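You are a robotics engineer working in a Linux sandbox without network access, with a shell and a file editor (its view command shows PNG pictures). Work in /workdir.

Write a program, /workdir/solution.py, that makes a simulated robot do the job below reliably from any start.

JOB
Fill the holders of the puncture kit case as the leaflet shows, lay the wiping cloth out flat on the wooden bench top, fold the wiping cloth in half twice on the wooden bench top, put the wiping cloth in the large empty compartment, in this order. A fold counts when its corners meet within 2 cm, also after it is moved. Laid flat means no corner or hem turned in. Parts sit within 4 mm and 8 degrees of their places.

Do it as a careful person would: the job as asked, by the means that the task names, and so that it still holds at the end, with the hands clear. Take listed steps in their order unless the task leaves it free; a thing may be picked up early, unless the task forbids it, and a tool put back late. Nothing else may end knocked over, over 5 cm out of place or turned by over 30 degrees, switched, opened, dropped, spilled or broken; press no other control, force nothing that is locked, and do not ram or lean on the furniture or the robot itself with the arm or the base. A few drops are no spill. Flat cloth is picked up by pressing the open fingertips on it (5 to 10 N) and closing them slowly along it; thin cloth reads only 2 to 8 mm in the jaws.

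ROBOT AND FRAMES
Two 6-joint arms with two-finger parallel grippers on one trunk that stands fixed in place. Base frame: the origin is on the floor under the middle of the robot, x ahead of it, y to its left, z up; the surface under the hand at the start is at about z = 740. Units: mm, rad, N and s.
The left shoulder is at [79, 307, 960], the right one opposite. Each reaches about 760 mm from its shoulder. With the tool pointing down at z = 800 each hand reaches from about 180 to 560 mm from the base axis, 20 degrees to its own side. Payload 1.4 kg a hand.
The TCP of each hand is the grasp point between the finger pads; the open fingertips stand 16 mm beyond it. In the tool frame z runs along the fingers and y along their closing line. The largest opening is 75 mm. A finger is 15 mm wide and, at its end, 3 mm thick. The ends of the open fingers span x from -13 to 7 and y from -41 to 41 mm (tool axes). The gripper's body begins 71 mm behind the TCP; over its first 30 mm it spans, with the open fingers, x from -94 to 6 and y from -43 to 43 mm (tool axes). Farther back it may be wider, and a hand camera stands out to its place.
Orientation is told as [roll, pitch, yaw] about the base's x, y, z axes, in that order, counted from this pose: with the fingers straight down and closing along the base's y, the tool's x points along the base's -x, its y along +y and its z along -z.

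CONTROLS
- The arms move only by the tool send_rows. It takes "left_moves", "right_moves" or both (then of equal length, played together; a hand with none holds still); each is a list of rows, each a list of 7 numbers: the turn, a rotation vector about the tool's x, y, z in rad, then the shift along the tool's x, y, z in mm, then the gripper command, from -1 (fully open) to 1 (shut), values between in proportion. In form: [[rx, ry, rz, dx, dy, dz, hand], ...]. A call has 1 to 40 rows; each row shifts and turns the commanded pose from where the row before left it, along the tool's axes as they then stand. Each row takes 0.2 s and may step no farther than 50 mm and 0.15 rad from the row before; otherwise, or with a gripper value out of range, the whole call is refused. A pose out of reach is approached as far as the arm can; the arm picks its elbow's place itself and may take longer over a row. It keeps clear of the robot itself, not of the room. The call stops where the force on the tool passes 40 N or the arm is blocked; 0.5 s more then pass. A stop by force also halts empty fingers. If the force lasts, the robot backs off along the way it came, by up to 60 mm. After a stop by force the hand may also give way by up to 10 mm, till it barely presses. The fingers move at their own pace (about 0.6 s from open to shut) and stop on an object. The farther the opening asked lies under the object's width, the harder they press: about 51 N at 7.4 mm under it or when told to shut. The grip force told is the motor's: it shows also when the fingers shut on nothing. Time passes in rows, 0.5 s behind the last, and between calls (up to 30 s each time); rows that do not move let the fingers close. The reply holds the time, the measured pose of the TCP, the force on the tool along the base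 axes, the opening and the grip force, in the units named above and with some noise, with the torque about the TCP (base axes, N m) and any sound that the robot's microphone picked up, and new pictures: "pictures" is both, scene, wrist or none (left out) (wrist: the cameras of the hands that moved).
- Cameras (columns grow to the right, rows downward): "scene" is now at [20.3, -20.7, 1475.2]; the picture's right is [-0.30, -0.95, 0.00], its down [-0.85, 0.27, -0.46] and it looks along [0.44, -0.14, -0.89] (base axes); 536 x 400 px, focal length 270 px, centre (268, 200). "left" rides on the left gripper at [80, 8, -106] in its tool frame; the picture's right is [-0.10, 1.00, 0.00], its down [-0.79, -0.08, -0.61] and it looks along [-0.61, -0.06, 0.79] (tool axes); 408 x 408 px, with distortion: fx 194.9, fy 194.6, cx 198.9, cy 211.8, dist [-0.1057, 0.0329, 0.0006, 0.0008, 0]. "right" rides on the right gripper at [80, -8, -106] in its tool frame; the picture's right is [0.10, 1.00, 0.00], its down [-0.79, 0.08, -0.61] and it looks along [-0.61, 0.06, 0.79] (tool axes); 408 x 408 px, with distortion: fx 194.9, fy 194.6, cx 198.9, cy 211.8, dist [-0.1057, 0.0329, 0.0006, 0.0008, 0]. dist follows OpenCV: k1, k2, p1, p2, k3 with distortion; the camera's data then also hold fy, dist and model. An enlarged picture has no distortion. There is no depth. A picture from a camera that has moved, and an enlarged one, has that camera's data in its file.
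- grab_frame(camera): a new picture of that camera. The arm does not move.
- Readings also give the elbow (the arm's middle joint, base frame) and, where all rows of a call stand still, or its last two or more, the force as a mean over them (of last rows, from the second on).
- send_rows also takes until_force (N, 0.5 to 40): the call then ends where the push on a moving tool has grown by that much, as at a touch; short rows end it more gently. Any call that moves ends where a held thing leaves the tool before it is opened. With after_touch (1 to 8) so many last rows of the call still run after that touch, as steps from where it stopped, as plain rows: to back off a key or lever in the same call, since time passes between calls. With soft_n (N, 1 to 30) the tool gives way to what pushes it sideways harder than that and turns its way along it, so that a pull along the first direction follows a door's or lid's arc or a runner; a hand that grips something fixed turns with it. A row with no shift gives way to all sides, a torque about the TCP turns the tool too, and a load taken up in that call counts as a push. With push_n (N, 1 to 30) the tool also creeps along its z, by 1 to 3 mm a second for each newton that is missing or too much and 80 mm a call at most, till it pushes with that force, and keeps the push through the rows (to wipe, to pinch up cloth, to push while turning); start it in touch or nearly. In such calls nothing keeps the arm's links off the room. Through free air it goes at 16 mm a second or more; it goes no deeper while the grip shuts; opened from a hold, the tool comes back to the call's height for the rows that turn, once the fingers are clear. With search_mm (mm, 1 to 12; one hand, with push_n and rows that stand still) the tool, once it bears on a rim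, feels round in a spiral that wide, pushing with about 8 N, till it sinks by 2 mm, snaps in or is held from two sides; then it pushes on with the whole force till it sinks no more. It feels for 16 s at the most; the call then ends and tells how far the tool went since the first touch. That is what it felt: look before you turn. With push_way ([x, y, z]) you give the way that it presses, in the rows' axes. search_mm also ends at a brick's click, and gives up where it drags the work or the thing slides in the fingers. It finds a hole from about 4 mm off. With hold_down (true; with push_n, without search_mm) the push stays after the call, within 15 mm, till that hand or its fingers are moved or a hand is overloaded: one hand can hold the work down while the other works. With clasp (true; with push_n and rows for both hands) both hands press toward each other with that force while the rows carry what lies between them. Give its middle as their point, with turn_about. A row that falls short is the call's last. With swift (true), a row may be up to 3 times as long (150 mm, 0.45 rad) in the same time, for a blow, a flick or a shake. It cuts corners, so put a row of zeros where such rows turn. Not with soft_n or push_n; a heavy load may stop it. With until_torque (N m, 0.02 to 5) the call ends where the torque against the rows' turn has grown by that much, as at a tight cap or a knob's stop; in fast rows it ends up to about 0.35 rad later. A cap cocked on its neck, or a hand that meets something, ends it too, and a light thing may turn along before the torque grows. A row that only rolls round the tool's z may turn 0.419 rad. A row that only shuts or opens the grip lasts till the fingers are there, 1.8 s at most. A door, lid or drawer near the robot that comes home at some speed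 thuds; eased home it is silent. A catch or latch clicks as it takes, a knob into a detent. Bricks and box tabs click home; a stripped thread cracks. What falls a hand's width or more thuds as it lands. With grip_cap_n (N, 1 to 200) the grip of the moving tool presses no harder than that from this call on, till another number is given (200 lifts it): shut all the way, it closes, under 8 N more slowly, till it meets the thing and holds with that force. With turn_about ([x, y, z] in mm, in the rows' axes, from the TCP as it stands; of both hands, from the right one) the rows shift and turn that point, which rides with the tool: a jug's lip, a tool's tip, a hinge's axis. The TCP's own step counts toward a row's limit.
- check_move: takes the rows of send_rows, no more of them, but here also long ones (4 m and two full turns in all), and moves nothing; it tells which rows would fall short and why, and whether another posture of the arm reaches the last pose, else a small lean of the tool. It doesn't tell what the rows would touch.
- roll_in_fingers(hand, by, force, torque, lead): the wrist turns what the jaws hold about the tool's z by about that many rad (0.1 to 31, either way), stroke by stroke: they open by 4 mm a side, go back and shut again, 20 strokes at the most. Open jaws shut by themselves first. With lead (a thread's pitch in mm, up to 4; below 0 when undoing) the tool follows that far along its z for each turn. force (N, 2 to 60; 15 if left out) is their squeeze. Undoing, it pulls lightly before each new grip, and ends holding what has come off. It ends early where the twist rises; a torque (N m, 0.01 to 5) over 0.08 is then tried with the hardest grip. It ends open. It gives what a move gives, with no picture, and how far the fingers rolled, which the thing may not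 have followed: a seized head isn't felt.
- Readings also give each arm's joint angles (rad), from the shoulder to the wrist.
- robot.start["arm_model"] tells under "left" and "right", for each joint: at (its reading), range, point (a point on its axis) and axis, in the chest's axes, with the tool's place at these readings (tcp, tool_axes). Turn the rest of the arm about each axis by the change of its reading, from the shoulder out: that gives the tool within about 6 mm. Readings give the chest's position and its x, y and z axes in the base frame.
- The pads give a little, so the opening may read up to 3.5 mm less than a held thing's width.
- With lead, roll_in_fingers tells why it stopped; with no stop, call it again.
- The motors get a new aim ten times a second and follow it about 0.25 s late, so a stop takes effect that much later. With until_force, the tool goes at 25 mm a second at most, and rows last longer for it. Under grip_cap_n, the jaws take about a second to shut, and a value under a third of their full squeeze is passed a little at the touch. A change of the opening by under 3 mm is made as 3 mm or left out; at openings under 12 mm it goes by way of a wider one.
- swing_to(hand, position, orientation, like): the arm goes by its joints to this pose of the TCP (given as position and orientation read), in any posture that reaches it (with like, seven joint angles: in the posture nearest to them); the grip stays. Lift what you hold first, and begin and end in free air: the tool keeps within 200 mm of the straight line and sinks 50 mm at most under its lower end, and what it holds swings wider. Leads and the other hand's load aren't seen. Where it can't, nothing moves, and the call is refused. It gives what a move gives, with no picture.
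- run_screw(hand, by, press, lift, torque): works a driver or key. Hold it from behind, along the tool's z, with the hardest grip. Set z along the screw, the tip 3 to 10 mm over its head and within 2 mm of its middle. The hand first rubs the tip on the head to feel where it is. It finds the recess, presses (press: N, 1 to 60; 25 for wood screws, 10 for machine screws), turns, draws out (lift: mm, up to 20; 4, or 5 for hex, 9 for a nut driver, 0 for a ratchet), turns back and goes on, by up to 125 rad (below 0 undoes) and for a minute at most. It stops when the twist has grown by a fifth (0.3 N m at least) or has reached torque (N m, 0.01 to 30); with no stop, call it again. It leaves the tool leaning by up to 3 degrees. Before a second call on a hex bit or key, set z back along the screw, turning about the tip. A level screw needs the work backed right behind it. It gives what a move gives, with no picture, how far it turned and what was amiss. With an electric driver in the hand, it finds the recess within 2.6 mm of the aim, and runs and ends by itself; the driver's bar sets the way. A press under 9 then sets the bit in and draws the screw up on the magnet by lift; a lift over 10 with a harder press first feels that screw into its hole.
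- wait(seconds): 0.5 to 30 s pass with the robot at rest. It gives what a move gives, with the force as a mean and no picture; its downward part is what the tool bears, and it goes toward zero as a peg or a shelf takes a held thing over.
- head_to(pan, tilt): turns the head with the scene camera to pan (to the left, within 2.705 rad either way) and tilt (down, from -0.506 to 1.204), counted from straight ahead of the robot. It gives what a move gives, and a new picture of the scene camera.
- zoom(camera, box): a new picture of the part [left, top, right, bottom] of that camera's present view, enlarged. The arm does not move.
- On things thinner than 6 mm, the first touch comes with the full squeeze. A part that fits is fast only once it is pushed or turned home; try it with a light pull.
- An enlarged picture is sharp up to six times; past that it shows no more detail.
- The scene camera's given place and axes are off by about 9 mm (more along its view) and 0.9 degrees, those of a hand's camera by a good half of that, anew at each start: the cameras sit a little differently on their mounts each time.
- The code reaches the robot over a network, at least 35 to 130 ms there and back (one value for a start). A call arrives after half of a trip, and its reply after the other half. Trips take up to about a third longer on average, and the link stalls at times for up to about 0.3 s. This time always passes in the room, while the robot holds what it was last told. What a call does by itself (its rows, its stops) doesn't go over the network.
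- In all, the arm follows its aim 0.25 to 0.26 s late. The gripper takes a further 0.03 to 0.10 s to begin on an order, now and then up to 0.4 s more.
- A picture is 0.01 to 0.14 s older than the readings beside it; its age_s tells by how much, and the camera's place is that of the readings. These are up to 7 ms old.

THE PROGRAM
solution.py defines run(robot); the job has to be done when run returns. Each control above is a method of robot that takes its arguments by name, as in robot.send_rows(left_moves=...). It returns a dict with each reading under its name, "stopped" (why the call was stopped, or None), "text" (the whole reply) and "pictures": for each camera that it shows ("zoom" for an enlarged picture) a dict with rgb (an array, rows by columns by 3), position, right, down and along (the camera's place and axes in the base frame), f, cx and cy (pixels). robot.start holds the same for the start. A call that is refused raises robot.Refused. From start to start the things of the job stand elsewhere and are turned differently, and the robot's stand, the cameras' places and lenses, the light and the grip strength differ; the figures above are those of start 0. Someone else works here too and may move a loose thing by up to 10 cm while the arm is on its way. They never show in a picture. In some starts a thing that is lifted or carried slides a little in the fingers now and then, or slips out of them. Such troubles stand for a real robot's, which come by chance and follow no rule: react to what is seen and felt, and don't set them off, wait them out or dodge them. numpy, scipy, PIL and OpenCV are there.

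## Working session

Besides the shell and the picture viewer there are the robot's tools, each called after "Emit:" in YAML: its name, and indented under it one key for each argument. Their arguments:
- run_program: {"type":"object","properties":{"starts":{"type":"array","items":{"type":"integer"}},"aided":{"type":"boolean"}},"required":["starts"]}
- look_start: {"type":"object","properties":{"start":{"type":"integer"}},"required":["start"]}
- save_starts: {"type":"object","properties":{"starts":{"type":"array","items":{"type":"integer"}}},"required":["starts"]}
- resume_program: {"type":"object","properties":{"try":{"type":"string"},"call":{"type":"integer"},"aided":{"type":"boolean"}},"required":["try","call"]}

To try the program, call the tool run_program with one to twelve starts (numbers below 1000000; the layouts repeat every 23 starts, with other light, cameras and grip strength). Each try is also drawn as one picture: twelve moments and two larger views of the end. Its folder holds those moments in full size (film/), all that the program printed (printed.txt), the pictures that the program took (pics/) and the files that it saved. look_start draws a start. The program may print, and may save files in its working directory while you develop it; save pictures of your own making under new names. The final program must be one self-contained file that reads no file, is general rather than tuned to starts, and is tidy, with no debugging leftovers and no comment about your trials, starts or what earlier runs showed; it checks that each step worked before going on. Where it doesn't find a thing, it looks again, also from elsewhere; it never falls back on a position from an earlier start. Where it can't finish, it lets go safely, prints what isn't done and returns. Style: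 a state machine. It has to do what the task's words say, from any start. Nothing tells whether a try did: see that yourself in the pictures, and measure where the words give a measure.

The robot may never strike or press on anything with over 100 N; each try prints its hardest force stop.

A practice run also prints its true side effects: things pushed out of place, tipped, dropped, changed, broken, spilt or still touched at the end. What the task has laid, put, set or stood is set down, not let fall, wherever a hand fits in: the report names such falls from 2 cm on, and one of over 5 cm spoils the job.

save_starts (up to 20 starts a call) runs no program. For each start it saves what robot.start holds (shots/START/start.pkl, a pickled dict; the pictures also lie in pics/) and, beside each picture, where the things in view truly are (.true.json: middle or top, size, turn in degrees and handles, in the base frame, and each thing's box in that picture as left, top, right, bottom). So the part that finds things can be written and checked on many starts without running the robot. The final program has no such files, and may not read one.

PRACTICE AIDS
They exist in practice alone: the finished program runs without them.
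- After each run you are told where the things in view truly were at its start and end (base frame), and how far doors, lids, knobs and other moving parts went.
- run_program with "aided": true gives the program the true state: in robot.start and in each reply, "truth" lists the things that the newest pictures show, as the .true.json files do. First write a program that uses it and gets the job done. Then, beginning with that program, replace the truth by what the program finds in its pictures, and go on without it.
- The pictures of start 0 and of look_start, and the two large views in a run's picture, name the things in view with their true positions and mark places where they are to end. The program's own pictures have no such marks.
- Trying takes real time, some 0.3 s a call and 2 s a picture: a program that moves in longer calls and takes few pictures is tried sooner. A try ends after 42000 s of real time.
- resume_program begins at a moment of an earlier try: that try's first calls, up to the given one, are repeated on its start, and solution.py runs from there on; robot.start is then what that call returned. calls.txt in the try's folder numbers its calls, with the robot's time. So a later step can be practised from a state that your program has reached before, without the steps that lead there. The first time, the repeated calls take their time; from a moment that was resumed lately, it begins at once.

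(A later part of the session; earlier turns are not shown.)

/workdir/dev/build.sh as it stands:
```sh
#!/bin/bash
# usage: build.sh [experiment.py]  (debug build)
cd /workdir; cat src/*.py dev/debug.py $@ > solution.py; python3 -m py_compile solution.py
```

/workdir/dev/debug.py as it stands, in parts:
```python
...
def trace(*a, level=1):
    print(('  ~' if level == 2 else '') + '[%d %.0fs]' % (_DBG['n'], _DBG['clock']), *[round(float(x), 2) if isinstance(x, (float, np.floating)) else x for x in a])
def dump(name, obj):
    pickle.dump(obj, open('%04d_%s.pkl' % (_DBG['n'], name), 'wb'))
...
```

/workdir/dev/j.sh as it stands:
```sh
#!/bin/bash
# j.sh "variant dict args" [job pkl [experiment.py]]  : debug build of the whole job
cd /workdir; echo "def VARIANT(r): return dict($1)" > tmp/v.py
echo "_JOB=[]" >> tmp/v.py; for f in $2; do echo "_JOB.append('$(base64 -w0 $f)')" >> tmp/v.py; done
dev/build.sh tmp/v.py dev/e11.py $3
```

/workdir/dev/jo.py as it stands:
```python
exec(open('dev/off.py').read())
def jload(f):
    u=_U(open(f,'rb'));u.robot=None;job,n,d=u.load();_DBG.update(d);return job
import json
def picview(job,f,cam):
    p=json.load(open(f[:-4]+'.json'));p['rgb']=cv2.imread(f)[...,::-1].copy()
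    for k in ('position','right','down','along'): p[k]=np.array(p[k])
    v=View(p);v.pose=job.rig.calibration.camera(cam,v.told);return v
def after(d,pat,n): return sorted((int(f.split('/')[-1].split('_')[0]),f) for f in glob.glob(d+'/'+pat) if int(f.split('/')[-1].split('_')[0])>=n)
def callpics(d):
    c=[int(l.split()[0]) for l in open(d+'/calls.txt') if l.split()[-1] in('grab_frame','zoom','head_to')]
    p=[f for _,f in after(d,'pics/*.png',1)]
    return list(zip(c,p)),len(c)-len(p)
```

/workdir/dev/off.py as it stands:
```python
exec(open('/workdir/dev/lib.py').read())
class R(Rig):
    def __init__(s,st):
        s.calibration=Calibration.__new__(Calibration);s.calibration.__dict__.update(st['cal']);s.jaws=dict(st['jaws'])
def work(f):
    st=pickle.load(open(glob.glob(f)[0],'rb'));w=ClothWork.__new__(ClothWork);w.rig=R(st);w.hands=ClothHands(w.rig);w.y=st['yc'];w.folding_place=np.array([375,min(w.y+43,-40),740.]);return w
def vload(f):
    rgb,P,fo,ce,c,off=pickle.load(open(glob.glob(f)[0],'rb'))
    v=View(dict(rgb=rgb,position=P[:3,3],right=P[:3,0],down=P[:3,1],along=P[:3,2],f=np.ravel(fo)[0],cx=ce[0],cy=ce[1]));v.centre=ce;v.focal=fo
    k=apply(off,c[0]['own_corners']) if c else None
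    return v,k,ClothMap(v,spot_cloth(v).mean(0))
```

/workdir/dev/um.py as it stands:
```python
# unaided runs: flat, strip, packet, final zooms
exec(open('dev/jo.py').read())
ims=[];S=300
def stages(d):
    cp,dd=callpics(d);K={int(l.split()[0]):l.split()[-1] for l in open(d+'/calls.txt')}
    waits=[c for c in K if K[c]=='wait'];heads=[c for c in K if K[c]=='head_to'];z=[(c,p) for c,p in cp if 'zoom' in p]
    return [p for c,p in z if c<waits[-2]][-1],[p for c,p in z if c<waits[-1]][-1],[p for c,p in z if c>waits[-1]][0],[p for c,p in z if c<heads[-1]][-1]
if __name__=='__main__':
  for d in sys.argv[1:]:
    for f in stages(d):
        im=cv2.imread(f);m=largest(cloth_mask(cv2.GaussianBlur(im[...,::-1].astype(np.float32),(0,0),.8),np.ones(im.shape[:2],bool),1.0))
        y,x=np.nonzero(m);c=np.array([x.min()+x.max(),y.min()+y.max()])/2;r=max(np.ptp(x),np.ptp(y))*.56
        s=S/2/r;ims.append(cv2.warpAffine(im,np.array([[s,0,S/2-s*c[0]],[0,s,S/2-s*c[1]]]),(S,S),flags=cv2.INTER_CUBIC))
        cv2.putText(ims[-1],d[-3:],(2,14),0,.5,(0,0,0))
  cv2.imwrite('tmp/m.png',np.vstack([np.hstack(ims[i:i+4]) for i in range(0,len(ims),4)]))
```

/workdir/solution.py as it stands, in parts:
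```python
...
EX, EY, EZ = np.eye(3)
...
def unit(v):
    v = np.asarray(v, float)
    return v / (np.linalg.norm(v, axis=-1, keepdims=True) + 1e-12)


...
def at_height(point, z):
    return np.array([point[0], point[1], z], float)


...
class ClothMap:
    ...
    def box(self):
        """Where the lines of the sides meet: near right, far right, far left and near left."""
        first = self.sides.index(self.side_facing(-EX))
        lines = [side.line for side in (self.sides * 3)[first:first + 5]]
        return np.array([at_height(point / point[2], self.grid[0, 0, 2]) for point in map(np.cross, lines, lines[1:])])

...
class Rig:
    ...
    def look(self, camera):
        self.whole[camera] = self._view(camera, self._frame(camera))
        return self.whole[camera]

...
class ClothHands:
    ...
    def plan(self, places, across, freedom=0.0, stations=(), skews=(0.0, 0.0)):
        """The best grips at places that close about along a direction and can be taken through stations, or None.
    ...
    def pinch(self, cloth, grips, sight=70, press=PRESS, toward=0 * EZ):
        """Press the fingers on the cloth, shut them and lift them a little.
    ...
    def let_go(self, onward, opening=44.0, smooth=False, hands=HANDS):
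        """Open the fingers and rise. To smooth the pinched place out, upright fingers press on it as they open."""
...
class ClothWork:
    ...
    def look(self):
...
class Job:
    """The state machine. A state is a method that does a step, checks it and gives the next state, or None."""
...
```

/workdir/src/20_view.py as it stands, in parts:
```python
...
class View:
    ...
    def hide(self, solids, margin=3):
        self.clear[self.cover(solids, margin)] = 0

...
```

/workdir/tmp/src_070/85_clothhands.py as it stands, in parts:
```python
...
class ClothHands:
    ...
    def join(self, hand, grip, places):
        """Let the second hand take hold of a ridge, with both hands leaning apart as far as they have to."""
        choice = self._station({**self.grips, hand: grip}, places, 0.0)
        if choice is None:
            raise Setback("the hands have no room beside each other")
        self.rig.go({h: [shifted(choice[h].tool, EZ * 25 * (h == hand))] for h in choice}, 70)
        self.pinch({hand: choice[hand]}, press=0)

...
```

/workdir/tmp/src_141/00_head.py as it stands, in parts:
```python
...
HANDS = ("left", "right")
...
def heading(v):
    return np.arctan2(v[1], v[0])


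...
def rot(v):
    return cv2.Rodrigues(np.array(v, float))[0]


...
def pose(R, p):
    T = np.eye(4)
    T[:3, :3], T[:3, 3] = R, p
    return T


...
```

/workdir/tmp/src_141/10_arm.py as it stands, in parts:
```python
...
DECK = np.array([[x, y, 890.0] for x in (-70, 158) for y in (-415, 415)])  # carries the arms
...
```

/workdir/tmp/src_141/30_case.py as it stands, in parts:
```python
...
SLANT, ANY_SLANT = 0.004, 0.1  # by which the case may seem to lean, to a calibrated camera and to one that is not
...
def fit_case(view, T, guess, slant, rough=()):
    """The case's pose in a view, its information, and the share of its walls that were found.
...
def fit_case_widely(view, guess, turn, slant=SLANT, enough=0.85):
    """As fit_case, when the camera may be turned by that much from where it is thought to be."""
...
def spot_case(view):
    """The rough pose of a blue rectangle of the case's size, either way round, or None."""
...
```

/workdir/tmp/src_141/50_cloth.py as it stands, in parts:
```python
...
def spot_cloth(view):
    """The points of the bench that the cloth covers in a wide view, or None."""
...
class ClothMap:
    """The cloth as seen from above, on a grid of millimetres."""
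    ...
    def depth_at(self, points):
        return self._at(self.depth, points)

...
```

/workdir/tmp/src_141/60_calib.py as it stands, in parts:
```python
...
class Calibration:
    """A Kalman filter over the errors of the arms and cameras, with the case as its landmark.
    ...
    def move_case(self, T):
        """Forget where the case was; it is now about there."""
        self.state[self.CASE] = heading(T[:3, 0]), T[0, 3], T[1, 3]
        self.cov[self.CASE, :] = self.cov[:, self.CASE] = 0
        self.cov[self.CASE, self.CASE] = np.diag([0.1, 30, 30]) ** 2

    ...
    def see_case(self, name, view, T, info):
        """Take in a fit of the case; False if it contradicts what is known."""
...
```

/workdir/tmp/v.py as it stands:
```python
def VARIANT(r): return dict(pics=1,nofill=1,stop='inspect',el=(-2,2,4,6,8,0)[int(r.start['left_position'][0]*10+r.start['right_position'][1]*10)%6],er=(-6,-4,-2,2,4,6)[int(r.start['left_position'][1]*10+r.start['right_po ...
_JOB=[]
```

```bash
cd /workdir && cat > tmp/x20.py <<'EOF'
def _fold_exp(job):
    w=job.cloth;rig=w.rig;rng=np.random.default_rng(int(rig.robot.start['left_position'][0]*100))
    for row,op in zip((12,8,4),rng.permutation([33.,36.5,40.])):
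        cloth=w.look();k=_tc();V['open']=op
        along=unit(k[3]+k[0]-k[1]-k[2])*[1,1,0];facing=np.cross(EZ,along)
        e=rng.choice([4.,6.],2)*rng.choice([-1,1],2)
        places={h:at_height(k[c]-facing*(13.8*row+x)-along*15*s,742) for h,c,x,s in (('left',3,e[0],1),('right',2,e[1],-1))}
        off=at_height((cloth.box[0]+cloth.box[3]-k[2]-k[3])/2,0)
        places={h:p+off for h,p in places.items()}
        trace('XP',row,op,e,off)
        g=w.hands.plan(places,facing,0.0)
        if not g: continue
        try: w.hands.pinch(cloth,g,180)
        except Setback as s: trace('XS',s)
        if w.hands.grips: w.hands.let_go(0*EX,20)
    raise SystemExit
_fold_exp.__name__='fold_once';Job.fold_once=_fold_exp
EOF
dev/j.sh "nofill=1" "" tmp/x20.py; tail -3 solution.py
```

```text
        if w.hands.grips: w.hands.let_go(0*EX,20)
    raise SystemExit
_fold_exp.__name__='fold_once';Job.fold_once=_fold_exp
```

Emit:
run_program:
  starts: [242,210,216,217,247,250,214,253,248,229,211,243]
  aided: true

```text
start 242: the program ran to its end; ended at 270 s after 187 calls; force stops 0; side effects: none; picture: runs/143_start242/film.png
truly, at the start (base frame, mm): puncture kit case middle [449.0, -153.0, 751.0], turned -73.0 degrees; tyre lever middle [380.0, 193.0, 755.0], turned -90.0 degrees; tyre lever middle [380.0, 103.0, 755.0], turned -90.0 degrees; gas cartridge middle [380.0, 147.0, 760.0], turned -90.0 degrees; gas cartridge middle [380.0, 57.0, 760.0], turned -90.0 degrees; patch tin middle [250.0, 64.0, 760.0], turned -90.0 degrees; spoke key middle [250.0, 134.0, 757.0], turned -90.0 degrees; glue bottle middle [257.0, 246.0, 753.0], turned 180.0 degrees; wiping cloth middle [610.0, 206.0, 755.0], its own corners [[632.0, 230.0, 741.0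], [674.0, 159.0, 741.0], [527.0, 148.0, 743.0], [554.0, 328.0, 741.0]], 30% lying open; large empty compartment top [541.0, -125.0, 744.0], turned -73.0 degrees; torch middle [439.0, 694.0, 970.0], turned 1.0 degrees; puncture parts board middle [320.0, 125.0, 746.0], turned -90.0 degrees
truly, at the end (base frame, mm): puncture kit case middle [411.0, -559.0, 751.0], turned -73.0 degrees; tyre lever middle [380.0, 193.0, 755.0], turned -90.0 degrees; tyre lever middle [380.0, 103.0, 755.0], turned -90.0 degrees; gas cartridge middle [380.0, 57.0, 760.0], turned -90.0 degrees; patch tin middle [250.0, 64.0, 760.0], turned -90.0 degrees; spoke key middle [250.0, 134.0, 757.0], turned -90.0 degrees; wiping cloth middle [391.0, -171.0, 743.0], its own corners [[478.0, -5.0, 743.0], [533.0, -266.0, 741.0], [316.0, -334.0, 744.0], [240.0, -73.0, 742.0]], 89% lying open; wooden bench top top [590.0, -300.0, 740.0], turned -90.0 degrees; puncture parts board middle [320.0, 125.0, 746.0], turned -90.0 degrees

start 210: the program ran to its end; ended at 242 s after 170 calls; force stops 0; side effects: none; picture: runs/143_start210/film.png
truly, at the start (base frame, mm): puncture kit case middle [405.0, 43.0, 751.0], turned -99.0 degrees; tyre lever middle [410.0, 389.0, 755.0], turned -95.0 degrees; tyre lever middle [403.0, 299.0, 755.0], turned -95.0 degrees; gas cartridge middle [254.0, 332.0, 760.0], turned -10.0 degrees; gas cartridge middle [399.0, 253.0, 760.0], turned -95.0 degrees; patch tin middle [306.0, 260.0, 760.0], turned -108.0 degrees; spoke key middle [314.0, 348.0, 757.0], turned -84.0 degrees; glue bottle middle [325.0, 407.0, 775.0], turned 8.0 degrees; wiping cloth middle [566.0, 362.0, 757.0], its own corners [[594.0, 386.0, 741.0], [639.0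, 339.0, 741.0], [472.0, 297.0, 741.0], [508.0, 484.0, 741.0]], 31% lying open; wooden bench top top [590.0, -100.0, 740.0], turned -90.0 degrees; large empty compartment top [500.0, 28.0, 744.0], turned -99.0 degrees; puncture parts board middle [345.0, 326.0, 746.0], turned -95.0 degrees
truly, at the end (base frame, mm): puncture kit case middle [405.0, -401.0, 751.0], turned -99.0 degrees; tyre lever middle [410.0, 389.0, 755.0], turned -95.0 degrees; tyre lever middle [403.0, 299.0, 755.0], turned -95.0 degrees; gas cartridge middle [254.0, 332.0, 760.0], turned -10.0 degrees; gas cartridge middle [399.0, 253.0, 760.0], turned -95.0 degrees; patch tin middle [306.0, 260.0, 760.0], turned -108.0 degrees; spoke key middle [314.0, 348.0, 757.0], turned -84.0 degrees; glue bottle middle [325.0, 407.0, 775.0], turned 8.0 degrees; wiping cloth middle [427.0, -26.0, 743.0], its own corners [[531.0, 127.0, 743.0], [559.0, -145.0, 744.0], [331.0, -174.0, 741.0], [305.0, 96.0, 741.0]], 85% lying open; wooden bench top top [590.0, -100.0, 740.0], turned -90.0 degrees; large empty compartment top [500.0, -415.0, 744.0], turned -99.0 degrees; puncture parts board middle [345.0, 326.0, 746.0], turned -95.0 degrees

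start 216: the program ran to its end; ended at 261 s after 181 calls; force stops 0; side effects: none; picture: runs/143_start216/film.png
truly, at the start (base frame, mm): puncture kit case middle [404.0, -262.0, 751.0], turned -75.0 degrees; tyre lever middle [338.0, 110.0, 755.0], turned -113.0 degrees; tyre lever middle [380.0, 3.0, 755.0], turned -90.0 degrees; gas cartridge middle [520.0, 53.0, 751.0], turned -37.0 degrees; gas cartridge middle [355.0, -43.0, 760.0], turned 90.0 degrees; patch tin middle [266.0, -28.0, 760.0], turned -91.0 degrees; spoke key middle [451.0, -41.0, 755.0], turned -16.0 degrees; glue bottle middle [238.0, 167.0, 753.0], turned 0.0 degrees; wiping cloth middle [643.0, 116.0, 757.0], its own corners [[665.0, 154.0, 741.0], [726.0, 106.0, 741.0], [583.0, 24.0, 742.0], [556.0, 221.0, 741.0]], 31% lying open; large empty compartment top [497.0, -237.0, 744.0], turned -75.0 degrees; torch middle [439.0, 594.0, 970.0], turned 1.0 degrees; puncture parts board middle [320.0, 25.0, 746.0], turned -90.0 degrees
truly, at the end (base frame, mm): puncture kit case middle [417.0, -658.0, 751.0], turned -73.0 degrees; tyre lever middle [338.0, 110.0, 755.0], turned -113.0 degrees; tyre lever middle [380.0, 3.0, 755.0], turned -90.0 degrees; gas cartridge middle [355.0, -43.0, 760.0], turned 90.0 degrees; patch tin middle [266.0, -28.0, 760.0], turned -91.0 degrees; spoke key middle [451.0, -41.0, 755.0], turned -16.0 degrees; glue bottle middle [238.0, 167.0, 753.0], turned 0.0 degrees; wiping cloth middle [445.0, -256.0, 743.0], its own corners [[525.0, -87.0, 743.0], [600.0, -351.0, 743.0], [389.0, -420.0, 744.0], [286.0, -168.0, 741.0]], 87% lying open; wooden bench top top [590.0, -400.0, 740.0], turned -90.0 degrees; large empty compartment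 top [509.0, -629.0, 744.0], turned -73.0 degrees; puncture parts board middle [320.0, 25.0, 746.0], turned -90.0 degrees

start 217: the program ran to its end; ended at 246 s after 174 calls; force stops 0; side effects: none; picture: runs/143_start217/film.png
truly, at the start (base frame, mm): puncture kit case middle [348.0, -202.0, 751.0], turned 79.0 degrees; tyre lever middle [309.0, 177.0, 754.0], turned -63.0 degrees; tyre lever middle [321.0, 52.0, 755.0], turned -96.0 degrees; gas cartridge middle [326.0, 95.0, 760.0], turned -96.0 degrees; gas cartridge middle [316.0, 6.0, 760.0], turned -96.0 degrees; patch tin middle [188.0, 27.0, 760.0], turned -96.0 degrees; spoke key middle [212.0, 110.0, 757.0], turned 169.0 degrees; glue bottle middle [182.0, 177.0, 775.0], turned 125.0 degrees; wiping cloth middle [583.0, 184.0, 760.0], its own corners [[623.0, 199.0, 741.0], [648.0, 104.0, 741.0], [474.0, 149.0, 743.0], [558.0, 297.0, 716.0]], 27% lying open; wooden bench top top [540.0, -350.0, 740.0], turned -90.0 degrees; large empty compartment top [254.0, -184.0, 744.0], turned 79.0 degrees; puncture parts board middle [264.0, 80.0, 746.0], turned -96.0 degrees
truly, at the end (base frame, mm): puncture kit case middle [378.0, -615.0, 751.0], turned 75.0 degrees; tyre lever middle [309.0, 177.0, 754.0], turned -63.0 degrees; tyre lever middle [321.0, 52.0, 755.0], turned -96.0 degrees; gas cartridge middle [326.0, 95.0, 760.0], turned -96.0 degrees; gas cartridge middle [316.0, 6.0, 760.0], turned -96.0 degrees; patch tin middle [188.0, 27.0, 760.0], turned -96.0 degrees; spoke key middle [212.0, 110.0, 757.0], turned 169.0 degrees; wiping cloth middle [416.0, -213.0, 743.0], its own corners [[495.0, -43.0, 743.0], [570.0, -304.0, 743.0], [345.0, -378.0,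 741.0], [268.0, -119.0, 741.0]], 88% lying open; wooden bench top top [540.0, -350.0, 740.0], turned -90.0 degrees; large empty compartment top [285.0, -590.0, 744.0], turned 75.0 degrees; puncture parts board middle [264.0, 80.0, 746.0], turned -96.0 degrees

start 247: the program ran to its end; ended at 262 s after 190 calls; force stops 0; side effects: none; picture: runs/143_start247/film.png
truly, at the start (base frame, mm): puncture kit case middle [409.0, -114.0, 751.0], turned -92.0 degrees; tyre lever middle [371.0, 211.0, 755.0], turned -60.0 degrees; tyre lever middle [351.0, 94.0, 755.0], turned -91.0 degrees; gas cartridge middle [352.0, 138.0, 760.0], turned -91.0 degrees; gas cartridge middle [350.0, 48.0, 760.0], turned -91.0 degrees; patch tin middle [220.0, 57.0, 760.0], turned -91.0 degrees; spoke key middle [221.0, 127.0, 757.0], turned -91.0 degrees; glue bottle middle [232.0, 195.0, 775.0], turned 37.0 degrees; wiping cloth middle [613.0, 208.0, 762.0], its own corners [[634.0, 223.0, 741.0], [677.0, 130.0, 741.0], [525.0, 161.0, 745.0], [582.0, 321.0, 742.0]], 27% lying open; wooden bench top top [540.0, -300.0, 740.0], turned -90.0 degrees; large empty compartment top [505.0, -118.0, 744.0], turned -92.0 degrees; puncture parts board middle [291.0, 117.0, 746.0], turned -91.0 degrees
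truly, at the end (base frame, mm): puncture kit case middle [407.0, -533.0, 751.0], turned -91.0 degrees; tyre lever middle [371.0, 211.0, 755.0], turned -60.0 degrees; tyre lever middle [351.0, 94.0, 755.0], turned -91.0 degrees; gas cartridge middle [352.0, 138.0, 760.0], turned -91.0 degrees; gas cartridge middle [350.0, 48.0, 760.0], turned -91.0 degrees; patch tin middle [220.0, 57.0, 760.0], turned -91.0 degrees; spoke key middle [221.0, 127.0, 757.0], turned -91.0 degrees; glue bottle middle [232.0, 195.0, 775.0], turned 37.0 degrees; wiping cloth middle [415.0, -173.0, 743.0], its own corners [[502.0, -9.0, 743.0], [553.0, -273.0, 752.0], [338.0, -333.0, 743.0], [273.0, -70.0, 742.0]], 86% lying open; wooden bench top top [540.0, -300.0, 740.0], turned -90.0 degrees; puncture parts board middle [291.0, 117.0, 746.0], turned -91.0 degrees

start 250: the program ran to its end; ended at 258 s after 171 calls; force stops 0; side effects: none; picture: runs/143_start250/film.png
truly, at the start (base frame, mm): puncture kit case middle [338.0, -192.0, 751.0], turned -77.0 degrees; tyre lever middle [321.0, 177.0, 754.0], turned 158.0 degrees; tyre lever middle [251.0, 43.0, 755.0], turned -3.0 degrees; gas cartridge middle [320.0, 98.0, 760.0], turned -88.0 degrees; gas cartridge middle [358.0, 24.0, 760.0], turned 68.0 degrees; patch tin middle [193.0, 10.0, 760.0], turned -88.0 degrees; spoke key middle [245.0, 138.0, 757.0], turned -81.0 degrees; glue bottle middle [196.0, 158.0, 775.0], turned 34.0 degrees; wiping cloth middle [505.0, 158.0, 756.0], its own corners [[556.0, 178.0, 741.0], [587.0, 119.0, 741.0], [395.0, 121.0, 742.0], [466.0, 283.0, 741.0]], 30% lying open; wooden bench top top [540.0, -350.0, 740.0], turned -90.0 degrees; large empty compartment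 top [431.0, -170.0, 744.0], turned -77.0 degrees; puncture parts board middle [260.0, 74.0, 746.0], turned -88.0 degrees
truly, at the end (base frame, mm): puncture kit case middle [410.0, -605.0, 751.0], turned -76.0 degrees; tyre lever middle [321.0, 177.0, 754.0], turned 158.0 degrees; tyre lever middle [251.0, 43.0, 755.0], turned -3.0 degrees; gas cartridge middle [320.0, 98.0, 760.0], turned -88.0 degrees; gas cartridge middle [358.0, 24.0, 760.0], turned 68.0 degrees; patch tin middle [193.0, 10.0, 760.0], turned -88.0 degrees; spoke key middle [245.0, 138.0, 757.0], turned -81.0 degrees; glue bottle middle [196.0, 158.0, 775.0], turned 34.0 degrees; wiping cloth middle [437.0, -218.0, 744.0], its own corners [[519.0, -57.0, 742.0], [574.0, -325.0, 741.0], [366.0, -377.0, 743.0], [297.0, -112.0, 741.0]], 81% lying open; wooden bench top top [540.0, -350.0, 740.0], turned -90.0 degrees; large empty compartment top [504.0, -582.0, 744.0], turned -76.0 degrees; puncture parts board middle [260.0, 74.0, 746.0], turned -88.0 degrees

start 214: the program ran to its end; ended at 296 s after 185 calls; force stops 0; side effects: none; picture: runs/143_start214/film.png
truly, at the start (base frame, mm): puncture kit case middle [450.0, -86.0, 751.0], turned -94.0 degrees; tyre lever middle [369.0, 239.0, 755.0], turned -90.0 degrees; tyre lever middle [370.0, 149.0, 755.0], turned -90.0 degrees; gas cartridge middle [370.0, 193.0, 760.0], turned -90.0 degrees; gas cartridge middle [370.0, 103.0, 760.0], turned -90.0 degrees; patch tin middle [240.0, 110.0, 760.0], turned -90.0 degrees; spoke key middle [240.0, 180.0, 757.0], turned -90.0 degrees; glue bottle middle [265.0, 233.0, 775.0], turned 167.0 degrees; wiping cloth middle [622.0, 235.0, 752.0], its own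 corners [[654.0, 244.0, 743.0], [671.0, 186.0, 741.0], [503.0, 199.0, 743.0], [598.0, 364.0, 742.0]], 33% lying open; wooden bench top top [590.0, -250.0, 740.0], turned -90.0 degrees; large empty compartment top [546.0, -92.0, 744.0], turned -94.0 degrees; puncture parts board middle [310.0, 171.0, 746.0], turned -90.0 degrees
truly, at the end (base frame, mm): puncture kit case middle [392.0, -484.0, 751.0], turned -93.0 degrees; tyre lever middle [369.0, 239.0, 755.0], turned -90.0 degrees; tyre lever middle [370.0, 149.0, 755.0], turned -90.0 degrees; gas cartridge middle [370.0, 193.0, 760.0], turned -90.0 degrees; gas cartridge middle [370.0, 103.0, 760.0], turned -90.0 degrees; patch tin middle [240.0, 110.0, 760.0], turned -90.0 degrees; spoke key middle [240.0, 180.0, 757.0], turned -90.0 degrees; glue bottle middle [265.0, 233.0, 775.0], turned 167.0 degrees; wiping cloth middle [407.0, -96.0, 744.0], its own corners [[483.0, 69.0, 741.0], [550.0, -193.0, 741.0], [356.0, -260.0, 746.0], [263.0, -5.0, 742.0]], 80% lying open; wooden bench top top [590.0, -250.0, 740.0], turned -90.0 degrees; large empty compartment top [488.0, -489.0, 744.0], turned -93.0 degrees; puncture parts board middle [310.0, 171.0, 746.0], turned -90.0 degrees

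start 253: the program ran to its end; ended at 313 s after 212 calls; force stops 0; side effects: none; picture: runs/143_start253/film.png
truly, at the start (base frame, mm): puncture kit case middle [422.0, -237.0, 751.0], turned -80.0 degrees; tyre lever middle [430.0, 115.0, 754.0], turned -154.0 degrees; tyre lever middle [375.0, 1.0, 755.0], turned -99.0 degrees; gas cartridge middle [381.0, 44.0, 760.0], turned -99.0 degrees; gas cartridge middle [368.0, -45.0, 760.0], turned -99.0 degrees; patch tin middle [240.0, -18.0, 760.0], turned -99.0 degrees; spoke key middle [251.0, 51.0, 757.0], turned -99.0 degrees; glue bottle middle [305.0, 110.0, 775.0], turned -87.0 degrees; wiping cloth middle [620.0, 58.0, 755.0], its own corners [[685.0, 81.0, 741.0], [686.0, 8.0, 741.0], [523.0, 1.0, 743.0], [595.0, 186.0, 741.0]], 31% lying open; large empty compartment top [516.0, -221.0, 744.0], turned -80.0 degrees; torch middle [439.0, 594.0, 970.0], turned 1.0 degrees; puncture parts board middle [319.0, 31.0, 746.0], turned -99.0 degrees
truly, at the end (base frame, mm): puncture kit case middle [406.0, -651.0, 751.0], turned -78.0 degrees; tyre lever middle [375.0, 1.0, 755.0], turned -99.0 degrees; gas cartridge middle [381.0, 44.0, 760.0], turned -99.0 degrees; gas cartridge middle [368.0, -45.0, 760.0], turned -99.0 degrees; patch tin middle [240.0, -18.0, 760.0], turned -99.0 degrees; spoke key middle [251.0, 51.0, 757.0], turned -99.0 degrees; glue bottle middle [305.0, 110.0, 775.0], turned -87.0 degrees; wiping cloth middle [433.0, -277.0, 743.0], its own corners [[527.0, -117.0, 743.0], [576.0, -386.0, 741.0], [354.0, -434.0, 744.0], [293.0, -167.0, 741.0]], 87% lying open; wooden bench top top [590.0, -400.0, 740.0], turned -90.0 degrees; puncture parts board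 middle [319.0, 31.0, 746.0], turned -99.0 degrees

start 248: the program ran to its end; ended at 364 s after 248 calls; force stops 0; side effects: none; picture: runs/143_start248/film.png
truly, at the start (base frame, mm): puncture kit case middle [446.0, -235.0, 751.0], turned 96.0 degrees; tyre lever middle [417.0, 121.0, 751.0], turned -80.0 degrees; tyre lever middle [401.0, -4.0, 755.0], turned -90.0 degrees; gas cartridge middle [401.0, 40.0, 760.0], turned -90.0 degrees; gas cartridge middle [416.0, -50.0, 760.0], turned -89.0 degrees; patch tin middle [280.0, -66.0, 760.0], turned 153.0 degrees; spoke key middle [314.0, 18.0, 757.0], turned -87.0 degrees; glue bottle middle [291.0, 154.0, 753.0], turned 1.0 degrees; wiping cloth middle [609.0, 126.0, 755.0], its own corners [[681.0, 136.0, 741.0], [662.0, 65.0, 741.0], [499.0, 109.0, 743.0], [626.0, 236.0, 727.0]], 30% lying open; large empty compartment top [350.0, -246.0, 744.0], turned 96.0 degrees; torch middle [439.0, 594.0, 970.0], turned 1.0 degrees; puncture parts board middle [341.0, 18.0, 746.0], turned -90.0 degrees
truly, at the end (base frame, mm): puncture kit case middle [408.0, -643.0, 751.0], turned 98.0 degrees; tyre lever middle [401.0, -4.0, 755.0], turned -90.0 degrees; gas cartridge middle [401.0, 40.0, 760.0], turned -90.0 degrees; gas cartridge middle [416.0, -50.0, 760.0], turned -89.0 degrees; patch tin middle [280.0, -66.0, 760.0], turned 153.0 degrees; spoke key middle [314.0, 18.0, 757.0], turned -87.0 degrees; glue bottle middle [291.0, 154.0, 753.0], turned 1.0 degrees; wiping cloth middle [375.0, -266.0, 744.0], its own corners [[475.0, -119.0, 743.0], [493.0, -389.0, 741.0], [283.0, -411.0, 742.0], [271.0, -136.0, 742.0]], 76% lying open; wooden bench top top [590.0, -400.0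, 740.0], turned -90.0 degrees; large empty compartment top [313.0, -657.0, 744.0], turned 98.0 degrees; puncture parts board middle [341.0, 18.0, 746.0], turned -90.0 degrees

start 229: the program ran to its end; ended at 239 s after 167 calls; force stops 0; side effects: none; picture: runs/143_start229/film.png
truly, at the start (base frame, mm): puncture kit case middle [432.0, 53.0, 751.0], turned -95.0 degrees; tyre lever middle [376.0, 385.0, 755.0], turned -91.0 degrees; tyre lever middle [374.0, 295.0, 755.0], turned -91.0 degrees; gas cartridge middle [375.0, 338.0, 760.0], turned -91.0 degrees; gas cartridge middle [373.0, 248.0, 760.0], turned -91.0 degrees; patch tin middle [268.0, 251.0, 760.0], turned -46.0 degrees; spoke key middle [236.0, 325.0, 757.0], turned -61.0 degrees; glue bottle middle [286.0, 395.0, 775.0], turned -111.0 degrees; wiping cloth middle [595.0, 408.0, 756.0], its own corners [[633.0, 449.0, 741.0], [672.0, 394.0, 741.0], [527.0, 317.0, 741.0], [534.0, 515.0, 741.0]], 30% lying open; wooden bench top top [590.0, -100.0, 740.0], turned -90.0 degrees; large empty compartment top [528.0, 44.0, 744.0], turned -95.0 degrees; puncture parts board middle [314.0, 318.0, 746.0], turned -91.0 degrees
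truly, at the end (base frame, mm): puncture kit case middle [390.0, -394.0, 751.0], turned -95.0 degrees; tyre lever middle [376.0, 385.0, 755.0], turned -91.0 degrees; tyre lever middle [374.0, 295.0, 755.0], turned -91.0 degrees; gas cartridge middle [375.0, 338.0, 760.0], turned -91.0 degrees; gas cartridge middle [373.0, 248.0, 760.0], turned -91.0 degrees; patch tin middle [268.0, 251.0, 760.0], turned -46.0 degrees; spoke key middle [236.0, 325.0, 757.0], turned -61.0 degrees; glue bottle middle [286.0, 395.0, 775.0], turned -111.0 degrees; wiping cloth middle [412.0, -16.0, 743.0], its own corners [[488.0, 155.0, 743.0], [565.0, -104.0, 741.0], [355.0, -183.0, 743.0], [261.0, 69.0, 741.0]], 86% lying open; wooden bench top top [590.0, -100.0, 740.0], turned -90.0 degrees; large empty compartment top [486.0, -402.0, 744.0], turned -95.0 degrees; puncture parts board middle [314.0, 318.0, 746.0], turned -91.0 degrees

start 211: the program ran to its end; ended at 287 s after 183 calls; force stops 0; side effects: none; picture: runs/143_start211/film.png
truly, at the start (base frame, mm): puncture kit case middle [402.0, 99.0, 751.0], turned -89.0 degrees; tyre lever middle [377.0, 389.0, 755.0], turned -91.0 degrees; tyre lever middle [375.0, 299.0, 755.0], turned -91.0 degrees; gas cartridge middle [295.0, 396.0, 760.0], turned 173.0 degrees; gas cartridge middle [374.0, 252.0, 760.0], turned -91.0 degrees; patch tin middle [244.0, 263.0, 760.0], turned -91.0 degrees; spoke key middle [245.0, 333.0, 757.0], turned -91.0 degrees; glue bottle middle [247.0, 392.0, 775.0], turned -91.0 degrees; wiping cloth middle [573.0, 433.0, 753.0], its own corners [[617.0, 457.0, 744.0], [635.0, 392.0, 741.0], [452.0, 383.0, 741.0], [500.0, 545.0, 722.0]], 32% lying open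; wooden bench top top [590.0, -100.0, 740.0], turned -90.0 degrees; large empty compartment top [498.0, 101.0, 744.0], turned -89.0 degrees; puncture parts board middle [315.0, 322.0, 746.0], turned -91.0 degrees
truly, at the end (base frame, mm): puncture kit case middle [404.0, -377.0, 751.0], turned -88.0 degrees; tyre lever middle [377.0, 389.0, 755.0], turned -91.0 degrees; tyre lever middle [375.0, 299.0, 755.0], turned -91.0 degrees; gas cartridge middle [295.0, 396.0, 760.0], turned 173.0 degrees; gas cartridge middle [374.0, 252.0, 760.0], turned -91.0 degrees; patch tin middle [244.0, 263.0, 760.0], turned -91.0 degrees; spoke key middle [245.0, 333.0, 757.0], turned -91.0 degrees; glue bottle middle [247.0, 392.0, 775.0], turned -91.0 degrees; wiping cloth middle [417.0, -23.0, 744.0], its own corners [[513.0, 134.0, 742.0], [547.0, -134.0, 741.0], [360.0, -182.0, 744.0], [276.0, 79.0, 741.0]], 82% lying open; wooden bench top top [590.0, -100.0, 740.0], turned -90.0 degrees; large empty compartment top [500.0, -374.0, 744.0], turned -88.0 degrees; puncture parts board middle [315.0, 322.0, 746.0], turned -91.0 degrees

start 243: the program ran to its end; ended at 259 s after 186 calls; force stops 0; side effects: none; picture: runs/143_start243/film.png
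truly, at the start (base frame, mm): puncture kit case middle [459.0, -105.0, 751.0], turned -79.0 degrees; tyre lever middle [478.0, 270.0, 755.0], turned 139.0 degrees; tyre lever middle [447.0, 151.0, 755.0], turned -80.0 degrees; gas cartridge middle [439.0, 194.0, 760.0], turned -80.0 degrees; gas cartridge middle [454.0, 105.0, 760.0], turned -80.0 degrees; patch tin middle [352.0, 98.0, 760.0], turned -52.0 degrees; spoke key middle [321.0, 170.0, 757.0], turned -160.0 degrees; glue bottle middle [317.0, 236.0, 775.0], turned -124.0 degrees; wiping cloth middle [710.0, 244.0, 755.0], its own corners [[736.0, 271.0, 747.0], [775.0, 217.0, 741.0], [625.0, 151.0, 741.0], [617.0, 343.0, 741.0]], 32% lying open; wooden bench top top [640.0, -250.0, 740.0], turned -90.0 degrees; large empty compartment top [553.0, -87.0, 744.0], turned -79.0 degrees; puncture parts board middle [384.0, 162.0, 746.0], turned -80.0 degrees
truly, at the end (base frame, mm): puncture kit case middle [407.0, -531.0, 751.0], turned -78.0 degrees; tyre lever middle [447.0, 151.0, 755.0], turned -80.0 degrees; gas cartridge middle [454.0, 105.0, 760.0], turned -80.0 degrees; patch tin middle [352.0, 98.0, 760.0], turned -52.0 degrees; glue bottle middle [317.0, 236.0, 775.0], turned -124.0 degrees; wiping cloth middle [406.0, -120.0, 742.0], its own corners [[493.0, 48.0, 741.0], [562.0, -212.0, 741.0], [332.0, -286.0, 745.0], [256.0, -23.0, 741.0]], 90% lying open; wooden bench top top [640.0, -250.0, 740.0], turned -90.0 degrees; large empty compartment top [501.0, -512.0, 744.0], turned -78.0 degrees; puncture parts board middle [384.0, 162.0, 746.0], turned -80.0 degrees
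```

```bash
cd /workdir && grep -h 'SETBACK\|shift_in' runs/143_start242/printed.txt | head -8 | cut -c1-120; cat > dev/xp.py <<'EOF'
import sys,re,numpy as np
R=[]
for d in sys.argv[1:]:
    for t in open(d+'/printed.txt').read().split('XP ')[1:]:
        h=[float(x) for x in re.findall(r'-?\d+\.?\d*',t.split('\n')[0])]
        P=np.array([eval(m) for m in re.findall(r'PINCH \d (.*)',t)[:3]])
        if len(P)<3: continue
        for j in range(2):
            p=P[:,j];R.append((h[1],h[2+j],'lr'[j],int(h[0]),d[-3:],p[1,0]-p[1,1],p[2,0]-p[2,1],p[2,0]-p[2,2],p[2,3]))
for op in sorted({r[0] for r in R}):
    for e in sorted({r[1] for r in R}):
        print(op,e,'  '.join('%s%d:%.0f/%.0f(%+.0f)w%.1f'%(r[2],r[3],r[5],r[6],r[7]-e-13.8,r[8]) for r in sorted(R) if r[:2]==(op,e)))
EOF
python3 dev/xp.py runs/143_*; grep -h 'XP ' runs/143_*/printed.txt | head -6
```

```text
[61 82s] shift_in [-0.05 -2.16 -0.28 -1.75] 15.24
[61 82s] SETBACK the cloth is not where it was seen
[68 92s] shift_in [ 0.87 -3.56 -0.47 -2.16] 13.77
[81 113s] shift_in [-2.4  -1.14 -0.16  0.04] 0.34
[97 136s] shift_in [-2.06 -1.31 -0.04 -2.78] 0.43
[109 158s] shift_in [-2.54 -2.11  0.25  1.31] 22.88
[109 158s] SETBACK the cloth is not where it was seen
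[119 175s] shift_in [-2.64 -1.32  0.35  1.36] 37.01
33.0 -6.0 l12:52/49(+17)w2.2  r4:26/22(+16)w1.9  r8:20/21(+19)w2.8  r12:43/41(+19)w1.8
33.0 -4.0 l4:14/8(-0)w1.9  l4:13/12(+3)w1.5  l4:10/6(+2)w2.2  l8:7/4(-1)w1.8  l12:28/27(+3)w2.0  r4:22/17(+14)w2.2  r12:50/44(+26)w1.9
33.0 4.0 l4:18/18(+0)w2.2  l8:17/16(-1)w2.0  r4:14/15(-1)w2.2  r12:27/28(-0)w1.7  r12:45/51(+0)w1.9
33.0 6.0 l8:31/29(-3)w2.2  l12:18/18(-11)w1.9  l12:27/28(-12)w1.4  l12:24/24(-10)w2.1  r4:5/1(-16)w0.6  r8:46/45(+9)w1.9  r8:24/25(-2)w3.1  r12:31/32(+4)w1.4
36.5 -6.0 l4:9/4(-0)w2.2  l4:12/13(+7)w2.1  l8:17/17(+15)w2.7  r4:7/5(-1)w2.0  r4:27/26(+20)w1.8  r8:30/55(+15)w3.0  r8:7/4(+1)w2.2  r12:45/42(+22)w2.4  r12:54/54(+13)w1.9
36.5 -4.0 l12:-16/-16(-10)w0.0  r4:7/6(-1)w2.1  r4:11/9(+0)w2.6  r12:64/63(+43)w2.2
36.5 4.0 l4:15/14(-1)w2.2  l8:6/5(-10)w1.4  l12:26/24(-1)w2.5  l12:-5/-5(-16)w0.0  r12:33/33(+0)w2.2
36.5 6.0 l4:16/15(-2)w2.0  l8:15/11(-5)w1.6  l12:40/46(+3)w2.1  r8:9/9(-12)w2.0
40.0 -6.0 l4:10/8(+2)w2.0  l4:17/12(+10)w2.1  l8:5/4(+1)w1.9  l8:29/28(+11)w2.5  l12:27/24(-1)w2.2  r8:19/17(+14)w2.2  r8:32/30(+19)w2.4
40.0 -4.0 l4:19/18(+12)w2.2  l8:20/20(+9)w2.2  l8:8/6(-1)w2.1  r8:22/23(-2)w3.7  r8:11/8(+0)w2.5  r8:8/6(+2)w1.9  r12:33/34(+6)w2.2  r12:29/30(+4)w2.2
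40.0 4.0 l8:17/12(-4)w1.9  r4:16/17(+1)w2.0  r4:10/9(-1)w2.1
40.0 6.0 l8:43/42(-1)w2.9  l12:23/23(-1)w2.2  r4:-9/-16(-27)w0.0  r8:17/17(+1)w3.3
[103 148s] XP 12 40.0 [ 6. -4.] [-2.64 -0.03  0.  ]
[126 177s] XP 8 33.0 [ 4. -6.] [-4.34 -0.23  0.  ]
[150 213s] XP 4 36.5 [ 6. -6.] [-5.41 -1.13  0.  ]
[103 156s] XP 12 33.0 [ 6. -4.] [-3.06  1.35  0.  ]
[127 194s] XP 8 36.5 [-6. -6.] [-5.36  0.79  0.  ]
[151 236s] XP 4 40.0 [-4.  6.] [-5.88  0.79  0.  ]
```

```bash
cd /workdir; cat dev/u.py; cat > tmp/o4.py <<'EOF'
exec(open('dev/um.py').read().split("if __name__")[0])
from types import SimpleNamespace as N
from multiprocessing import Pool
trace=lambda *a,**k:None
U={int(l.split()[0]):np.array(l.split()[1:],float) for l in open('dev/u.txt') if l[0].isdigit()}
def one(d):
    s0=int(d[-3:])
    if s0 not in U: return
    cal=Calibration({h:np.eye(4) for h in HANDS});job=N(rig=N(calibration=cal))
    P=[f for _,f in after(d,'pics/*.png',1)];s=[i for i,f in enumerate(P) if 'zoom' in f][0]
    pv=lambda i:picview(job,P[i],'scene')
    rough=spot_case(pv(s-1));view=pv(s)
    fits=[fit_case(view,T,T,ANY_SLANT,(20,12,8,6)) for T in (rough,rough@pose(rot(EZ*np.pi),0))]
    T,info,share=fit_case_widely(view,max(fits,key=itemgetter(2))[0],0.01,ANY_SLANT);cal.move_case(T);cal.see_case('scene',view,T,info)
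    out=[]
    for f in stages(d)[:3]:
        v=picview(job,f,'scene');v.hide([DECK]);c=spot_cloth(v);m=ClothMap(v,c.mean(0),220);m.view=None;out.append(m.__dict__)
    return s0,out,U[s0]
with Pool(8) as p: R=[r for r in p.map(one,sorted(glob.glob('runs/14[12]_*')+glob.glob('runs/13[789]_*'))) if r]
pickle.dump(R,open('tmp/strips.pkl','wb'));print(len(R))
EOF
python3 tmp/o4.py
```

```text
# unaided results, transcribed: start: middle, corners
import numpy as np,sys
def show(s,v):
    m=np.array(v[:2],float);k=np.array(v[2:],float).reshape(4,3);b=(k[0]+k[3])/2;a=np.arctan2(*(b[:2]-m)[::-1])-np.pi/4
    R=np.array([[np.cos(a),-np.sin(a),0],[np.sin(a),np.cos(a),0],[0,0,1]]);q=(k-[b[0],b[1],k[:,2].min()])@R
    D=np.linalg.norm(k[:,None]-k,axis=-1);H=np.linalg.norm((k[:,None]-k)[...,:2],axis=-1)
    print('%d L%-2d all %.1f level %.1f partners %.1f '%(s,s%23,D.max(),H.max(),max(D[i,(i+1)%4] for i in range(4))),' | '.join('%3d %3d %2d'%tuple(p) for p in np.round(q[:3])))
for l in open('dev/u.txt'):
    v=list(map(int,l.split()))
    if v[0]>=int(sys.argv[1]): show(v[0],v[1:])
58
```

```bash
cd /workdir && cat > tmp/o5.py <<'EOF'
exec(open('dev/off.py').read())
trace=lambda *a,**k:None
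R=pickle.load(open('tmp/strips.pkl','rb'));rows=[];Q={}
def mk(d): m=ClothMap.__new__(ClothMap);m.__dict__.update(d);return m
for s,ms,v in R:
    m=v[:2];k=v[2:].reshape(4,3);b=(k[0]+k[3])/2;a=np.arctan2(*(b[:2]-m)[::-1])-np.pi/4
    q=(k-[b[0],b[1],k[:,2].min()])@rot(EZ*a);Q[s]=q
    c=mk(ms[1]);B=c.box;along=unit(B[2]-B[1]);inward=np.cross(along,EZ)
    pts,g=c.grain;u=(pts-B[2])@along;w=(pts-B[2])@inward
    sl=lambda sel:np.degrees(np.angle(g[sel].sum()*np.exp(-4j*heading(along)))/4)
    rows.append((s,*(q[0]-q[3])[:2],*((q[1]+q[2])/2)[:2],(B[2]-B[3])@along,(B[2]-B[3])@inward,(B[1]-B[0])@inward,(B[2]-B[1])@along,sl(u>-140),sl((u<-140)&(w>-100)),c.depth_at(B[2]),c.depth_at(B[3]),np.linalg.norm(q[:,None]-q,axis=-1).max()))
A=np.array(rows);print('start  d03x d03y topx topy | shear left right far slL slR dep2 dep3 gap')
for r in A[np.argsort(A[:,2])]: print('%d L%-2d'%(r[0],r[0]%23),' '.join('%5.1f'%x for x in r[1:]))
def gap(q,t): q=q.copy();q[1:3,:2]+=t;return np.linalg.norm(q[:,None]-q,axis=-1).max()
for tx in (-6,-4,-2,0,2): print(tx,' '.join('%5.2f'%sum(1/(1+np.exp((20-gap(q,(tx,ty)))/1.5)) for q in Q.values()) for ty in (-2,0,2,4,6)))
EOF
python3 tmp/o5.py
```

```text
start  d03x d03y topx topy | shear left right far slL slR dep2 dep3 gap
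228 L21  24.8  -8.7  10.0 -17.8   3.8 145.5 128.8 277.4  -0.4  -1.8  -2.5  -5.1  39.7
221 L14   1.3  -1.8  -4.6  -2.0   4.7 145.9 122.2 276.7  -0.3  -0.5  -4.4  -5.0  20.7
186 L2   -1.5  -1.7   4.9  -0.9   1.4 142.3 137.0 277.5   0.5   1.0  -3.2   0.0  15.4
267 L14  -2.6  -1.0   3.2   3.5   3.4 140.2 135.1 275.9   1.3   0.0  -1.6   0.1  15.6
244 L14  -0.2  -1.0  -2.8  -5.5   4.5 141.2 135.1 275.8   0.5  -0.1  -3.7  -2.0  21.0
192 L8    0.0   0.0   1.2  -2.5  -0.4 141.9 135.5 276.2   0.0   0.1  -0.7  -2.2  10.3
215 L8   -0.9   0.4   0.3  -4.0  -2.9 143.1 132.9 276.5  -0.3   0.0   1.0  -5.0  12.1
185 L1   -0.9   0.5   0.3   0.4  -2.2 140.8 135.1 274.8  -0.1   1.0   1.0  -2.5  15.3
217 L10  -2.1   0.7   0.7   2.6   0.5 142.6 135.9 277.0   0.8   0.8  -3.5  -1.8   5.7
230 L0    1.2   0.8   2.7   1.0   5.1 141.0 133.8 277.2   1.4   0.4  -2.8  -1.5   8.8
208 L1    0.5   0.9   0.1   3.4  -1.3 139.9 135.5 275.7   0.1   1.5   0.5  -2.8  15.6
219 L12   0.4   0.9  -0.0  -3.4   2.3 140.4 135.1 277.7   1.0   0.3  -3.2  -1.6  10.1
212 L5    0.2   1.0  -0.3   1.1   0.0 141.6 134.0 277.0   0.1   0.0  -1.9  -3.8  10.4
211 L4    0.1   1.0   3.9  -4.6  -1.0 142.9 132.8 274.4   1.1   2.0  -1.9  -2.3  12.2
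250 L20  -0.7   1.2   1.7  -1.5   6.2 137.4 135.3 276.5   1.2  -1.0  -4.8  -0.4   6.2
198 L14  -0.7   1.3  -1.3  -0.7   0.5 142.6 135.8 274.1   0.7   1.8  -1.1  -1.8  20.0
209 L2   -1.8   1.3   4.0  -0.6   4.2 141.5 135.8 277.0   1.8   1.0  -2.8  -0.1  13.9
253 L0    1.4   1.7   9.1  -7.3   9.5 136.7 135.3 279.2   1.1  -0.9  -6.9  -2.2  16.1
194 L10  -0.4   2.0   0.2   1.6   1.7 139.0 134.5 276.9   0.9   0.6  -2.9  -0.5   5.7
205 L21   0.2   2.0   0.8  -2.1   4.3 140.8 133.8 278.6   1.3   0.3  -2.9   0.8  13.4
202 L18   0.2   2.0  -0.6   4.1   4.2 138.8 136.3 279.5   1.4  -0.5  -3.5   0.6  11.2
251 L21   0.2   2.0   0.9  -1.6   4.0 142.0 135.9 278.6   1.5   0.3  -3.5  -1.3  15.8
207 L0    0.2   2.0   2.7  -3.7  10.5 138.2 135.4 280.4   2.0  -1.8  -5.4   1.4   9.9
218 L11  -0.8   2.1   1.0   4.4   2.8 144.9 128.9 276.3   1.5   2.8  -1.3  -3.4  14.9
225 L18  -0.8   2.1   3.2   1.7   5.5 139.2 133.1 280.7   1.4  -0.2  -5.2   0.8   7.0
222 L15   0.6   2.2   3.1  -3.0   2.4 142.1 137.0 279.6   1.0   0.0  -1.9  -0.6  15.2
216 L9   -0.5   2.2   2.3   1.0   1.0 141.0 136.0 277.6   0.7  -1.3  -2.7  -2.3   5.9
190 L6    1.6   2.3  -0.1   0.5   1.0 142.7 135.6 278.3   0.9  -0.4  -2.3  -1.4  10.2
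243 L13   1.7   2.6   2.9  -0.8   2.0 143.1 129.7 276.4   1.5   1.8  -3.7  -1.8  12.2
223 L16   0.8   2.9   2.9  -4.5   1.5 142.2 135.3 276.7   1.7   1.1  -3.0  -1.4  11.1
210 L3   -0.5   3.0   0.7   1.6  -0.2 143.2 131.6 274.3   0.7  -0.1  -1.2  -2.7   6.8
193 L9    0.5   3.0   7.5  -3.7   4.0 140.1 134.8 277.2   1.3  -0.4  -4.0  -2.7  10.8
249 L19  -0.4   3.0   0.5   0.1   2.2 141.0 136.1 279.7   1.1  -0.1  -2.0   0.3  14.5
245 L15  -1.0   3.0  -3.0  -2.5   2.5 139.5 138.5 279.2   1.3  -0.1  -2.7   0.5  15.1
224 L17  -1.0   3.0   2.5  -1.5   5.8 140.6 136.4 280.0   1.3   0.1  -3.2   1.0   7.1
189 L5    1.0   3.0   3.5   1.5   1.9 140.9 136.1 277.1   1.1  -0.1  -2.5  -1.2  11.0
229 L22   1.0   3.0  -0.0   3.5  -3.5 144.6 129.6 275.3   0.2   0.8   1.1  -4.7  10.0
191 L7    1.9   3.1   2.5  -0.4   2.7 142.3 135.4 277.5   1.4   0.9  -1.5  -0.1  13.0
246 L16  -0.3   3.1   7.1  -5.1  -1.0 143.4 132.5 275.8   0.8   1.9  -1.1  -3.3  14.1
227 L20  -0.3   3.1   4.0  -2.5   6.2 139.1 135.6 277.6   2.2  -0.6  -4.8  -1.9   9.5
213 L6    0.3   3.2   2.3  -3.0  -0.1 139.8 136.8 276.0   0.2  -1.2  -0.4  -1.5  11.2
204 L20  -0.2   3.2   2.7  -1.7   8.5 137.5 133.7 277.3   2.6  -0.8  -5.3  -0.6   7.2
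196 L12  -0.1   3.2  -0.7  -2.4   4.1 140.0 137.2 278.6   1.9   0.6  -3.7   1.0  15.3
200 L16  -0.1   3.2   1.2  -1.4   0.7 144.4 133.8 276.1   1.1   1.4  -3.6  -2.2  10.2
226 L19   1.5   3.3  -0.0  -3.0   0.9 142.4 133.5 278.2   1.0   1.3  -2.0  -2.6  17.1
195 L11  -0.2   4.0   0.5   0.0   2.5 143.7 130.6 279.1   1.3   1.7  -2.3  -2.5  10.2
247 L17  -1.9   4.1   1.0   0.5   3.0 140.2 136.6 279.6   1.2   0.3  -2.8   0.4   7.3
203 L19   0.3   4.1  -1.1  -2.2  -2.1 141.8 135.5 278.3   0.1   0.6   0.4  -2.2  16.1
248 L18  -1.7   5.1  -0.4   2.5   6.2 142.5 131.0 284.3   2.8   0.2  -4.0  -0.9  11.2
199 L15  -0.1   5.1   0.9  -4.4   5.2 141.0 137.7 281.4   1.9   0.9  -3.1   1.0  15.4
188 L4   -8.5   8.0   8.5  -5.5   3.5 142.0 131.5 283.0   1.7   2.1  -6.7  -5.3  18.3
187 L3   -1.6   8.9   2.8  -5.3   2.2 145.5 129.2 280.7   1.3   0.3  -2.0  -3.8  13.6
201 L17  -6.7   9.1   8.5  -7.3   6.9 138.5 136.2 285.9   1.7   0.5  -4.8  -1.4  17.2
206 L22  -8.0  11.0   8.0  -3.5   2.5 143.1 127.0 283.3   1.7   2.3  -5.7  -6.7  17.3
197 L13  -6.8  11.6   7.2  -5.4   8.3 141.4 130.7 285.1   2.3   1.7  -7.6  -4.6  17.3
214 L7   -6.6  12.7   6.6  -2.7   4.3 140.9 130.9 283.9   2.2   3.2  -5.3  -3.9  14.7
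220 L13 -11.0  13.0  11.5  -6.2   7.7 140.9 130.8 285.4   3.1   3.0 -10.0  -4.5  23.1
241 L11 -11.6  19.1  -0.9  -7.1   5.0 140.5 124.6 292.9   3.4   3.5  -7.8  -7.6  23.2
-6  6.03  5.37  5.21  5.73  6.88
-4  5.82  5.07  4.80  5.04  5.88
-2  6.22  5.38  4.99  5.07  5.71
0  7.20  6.10  5.58  5.56  6.12
2  8.88  7.50  6.75  6.64  7.19
```

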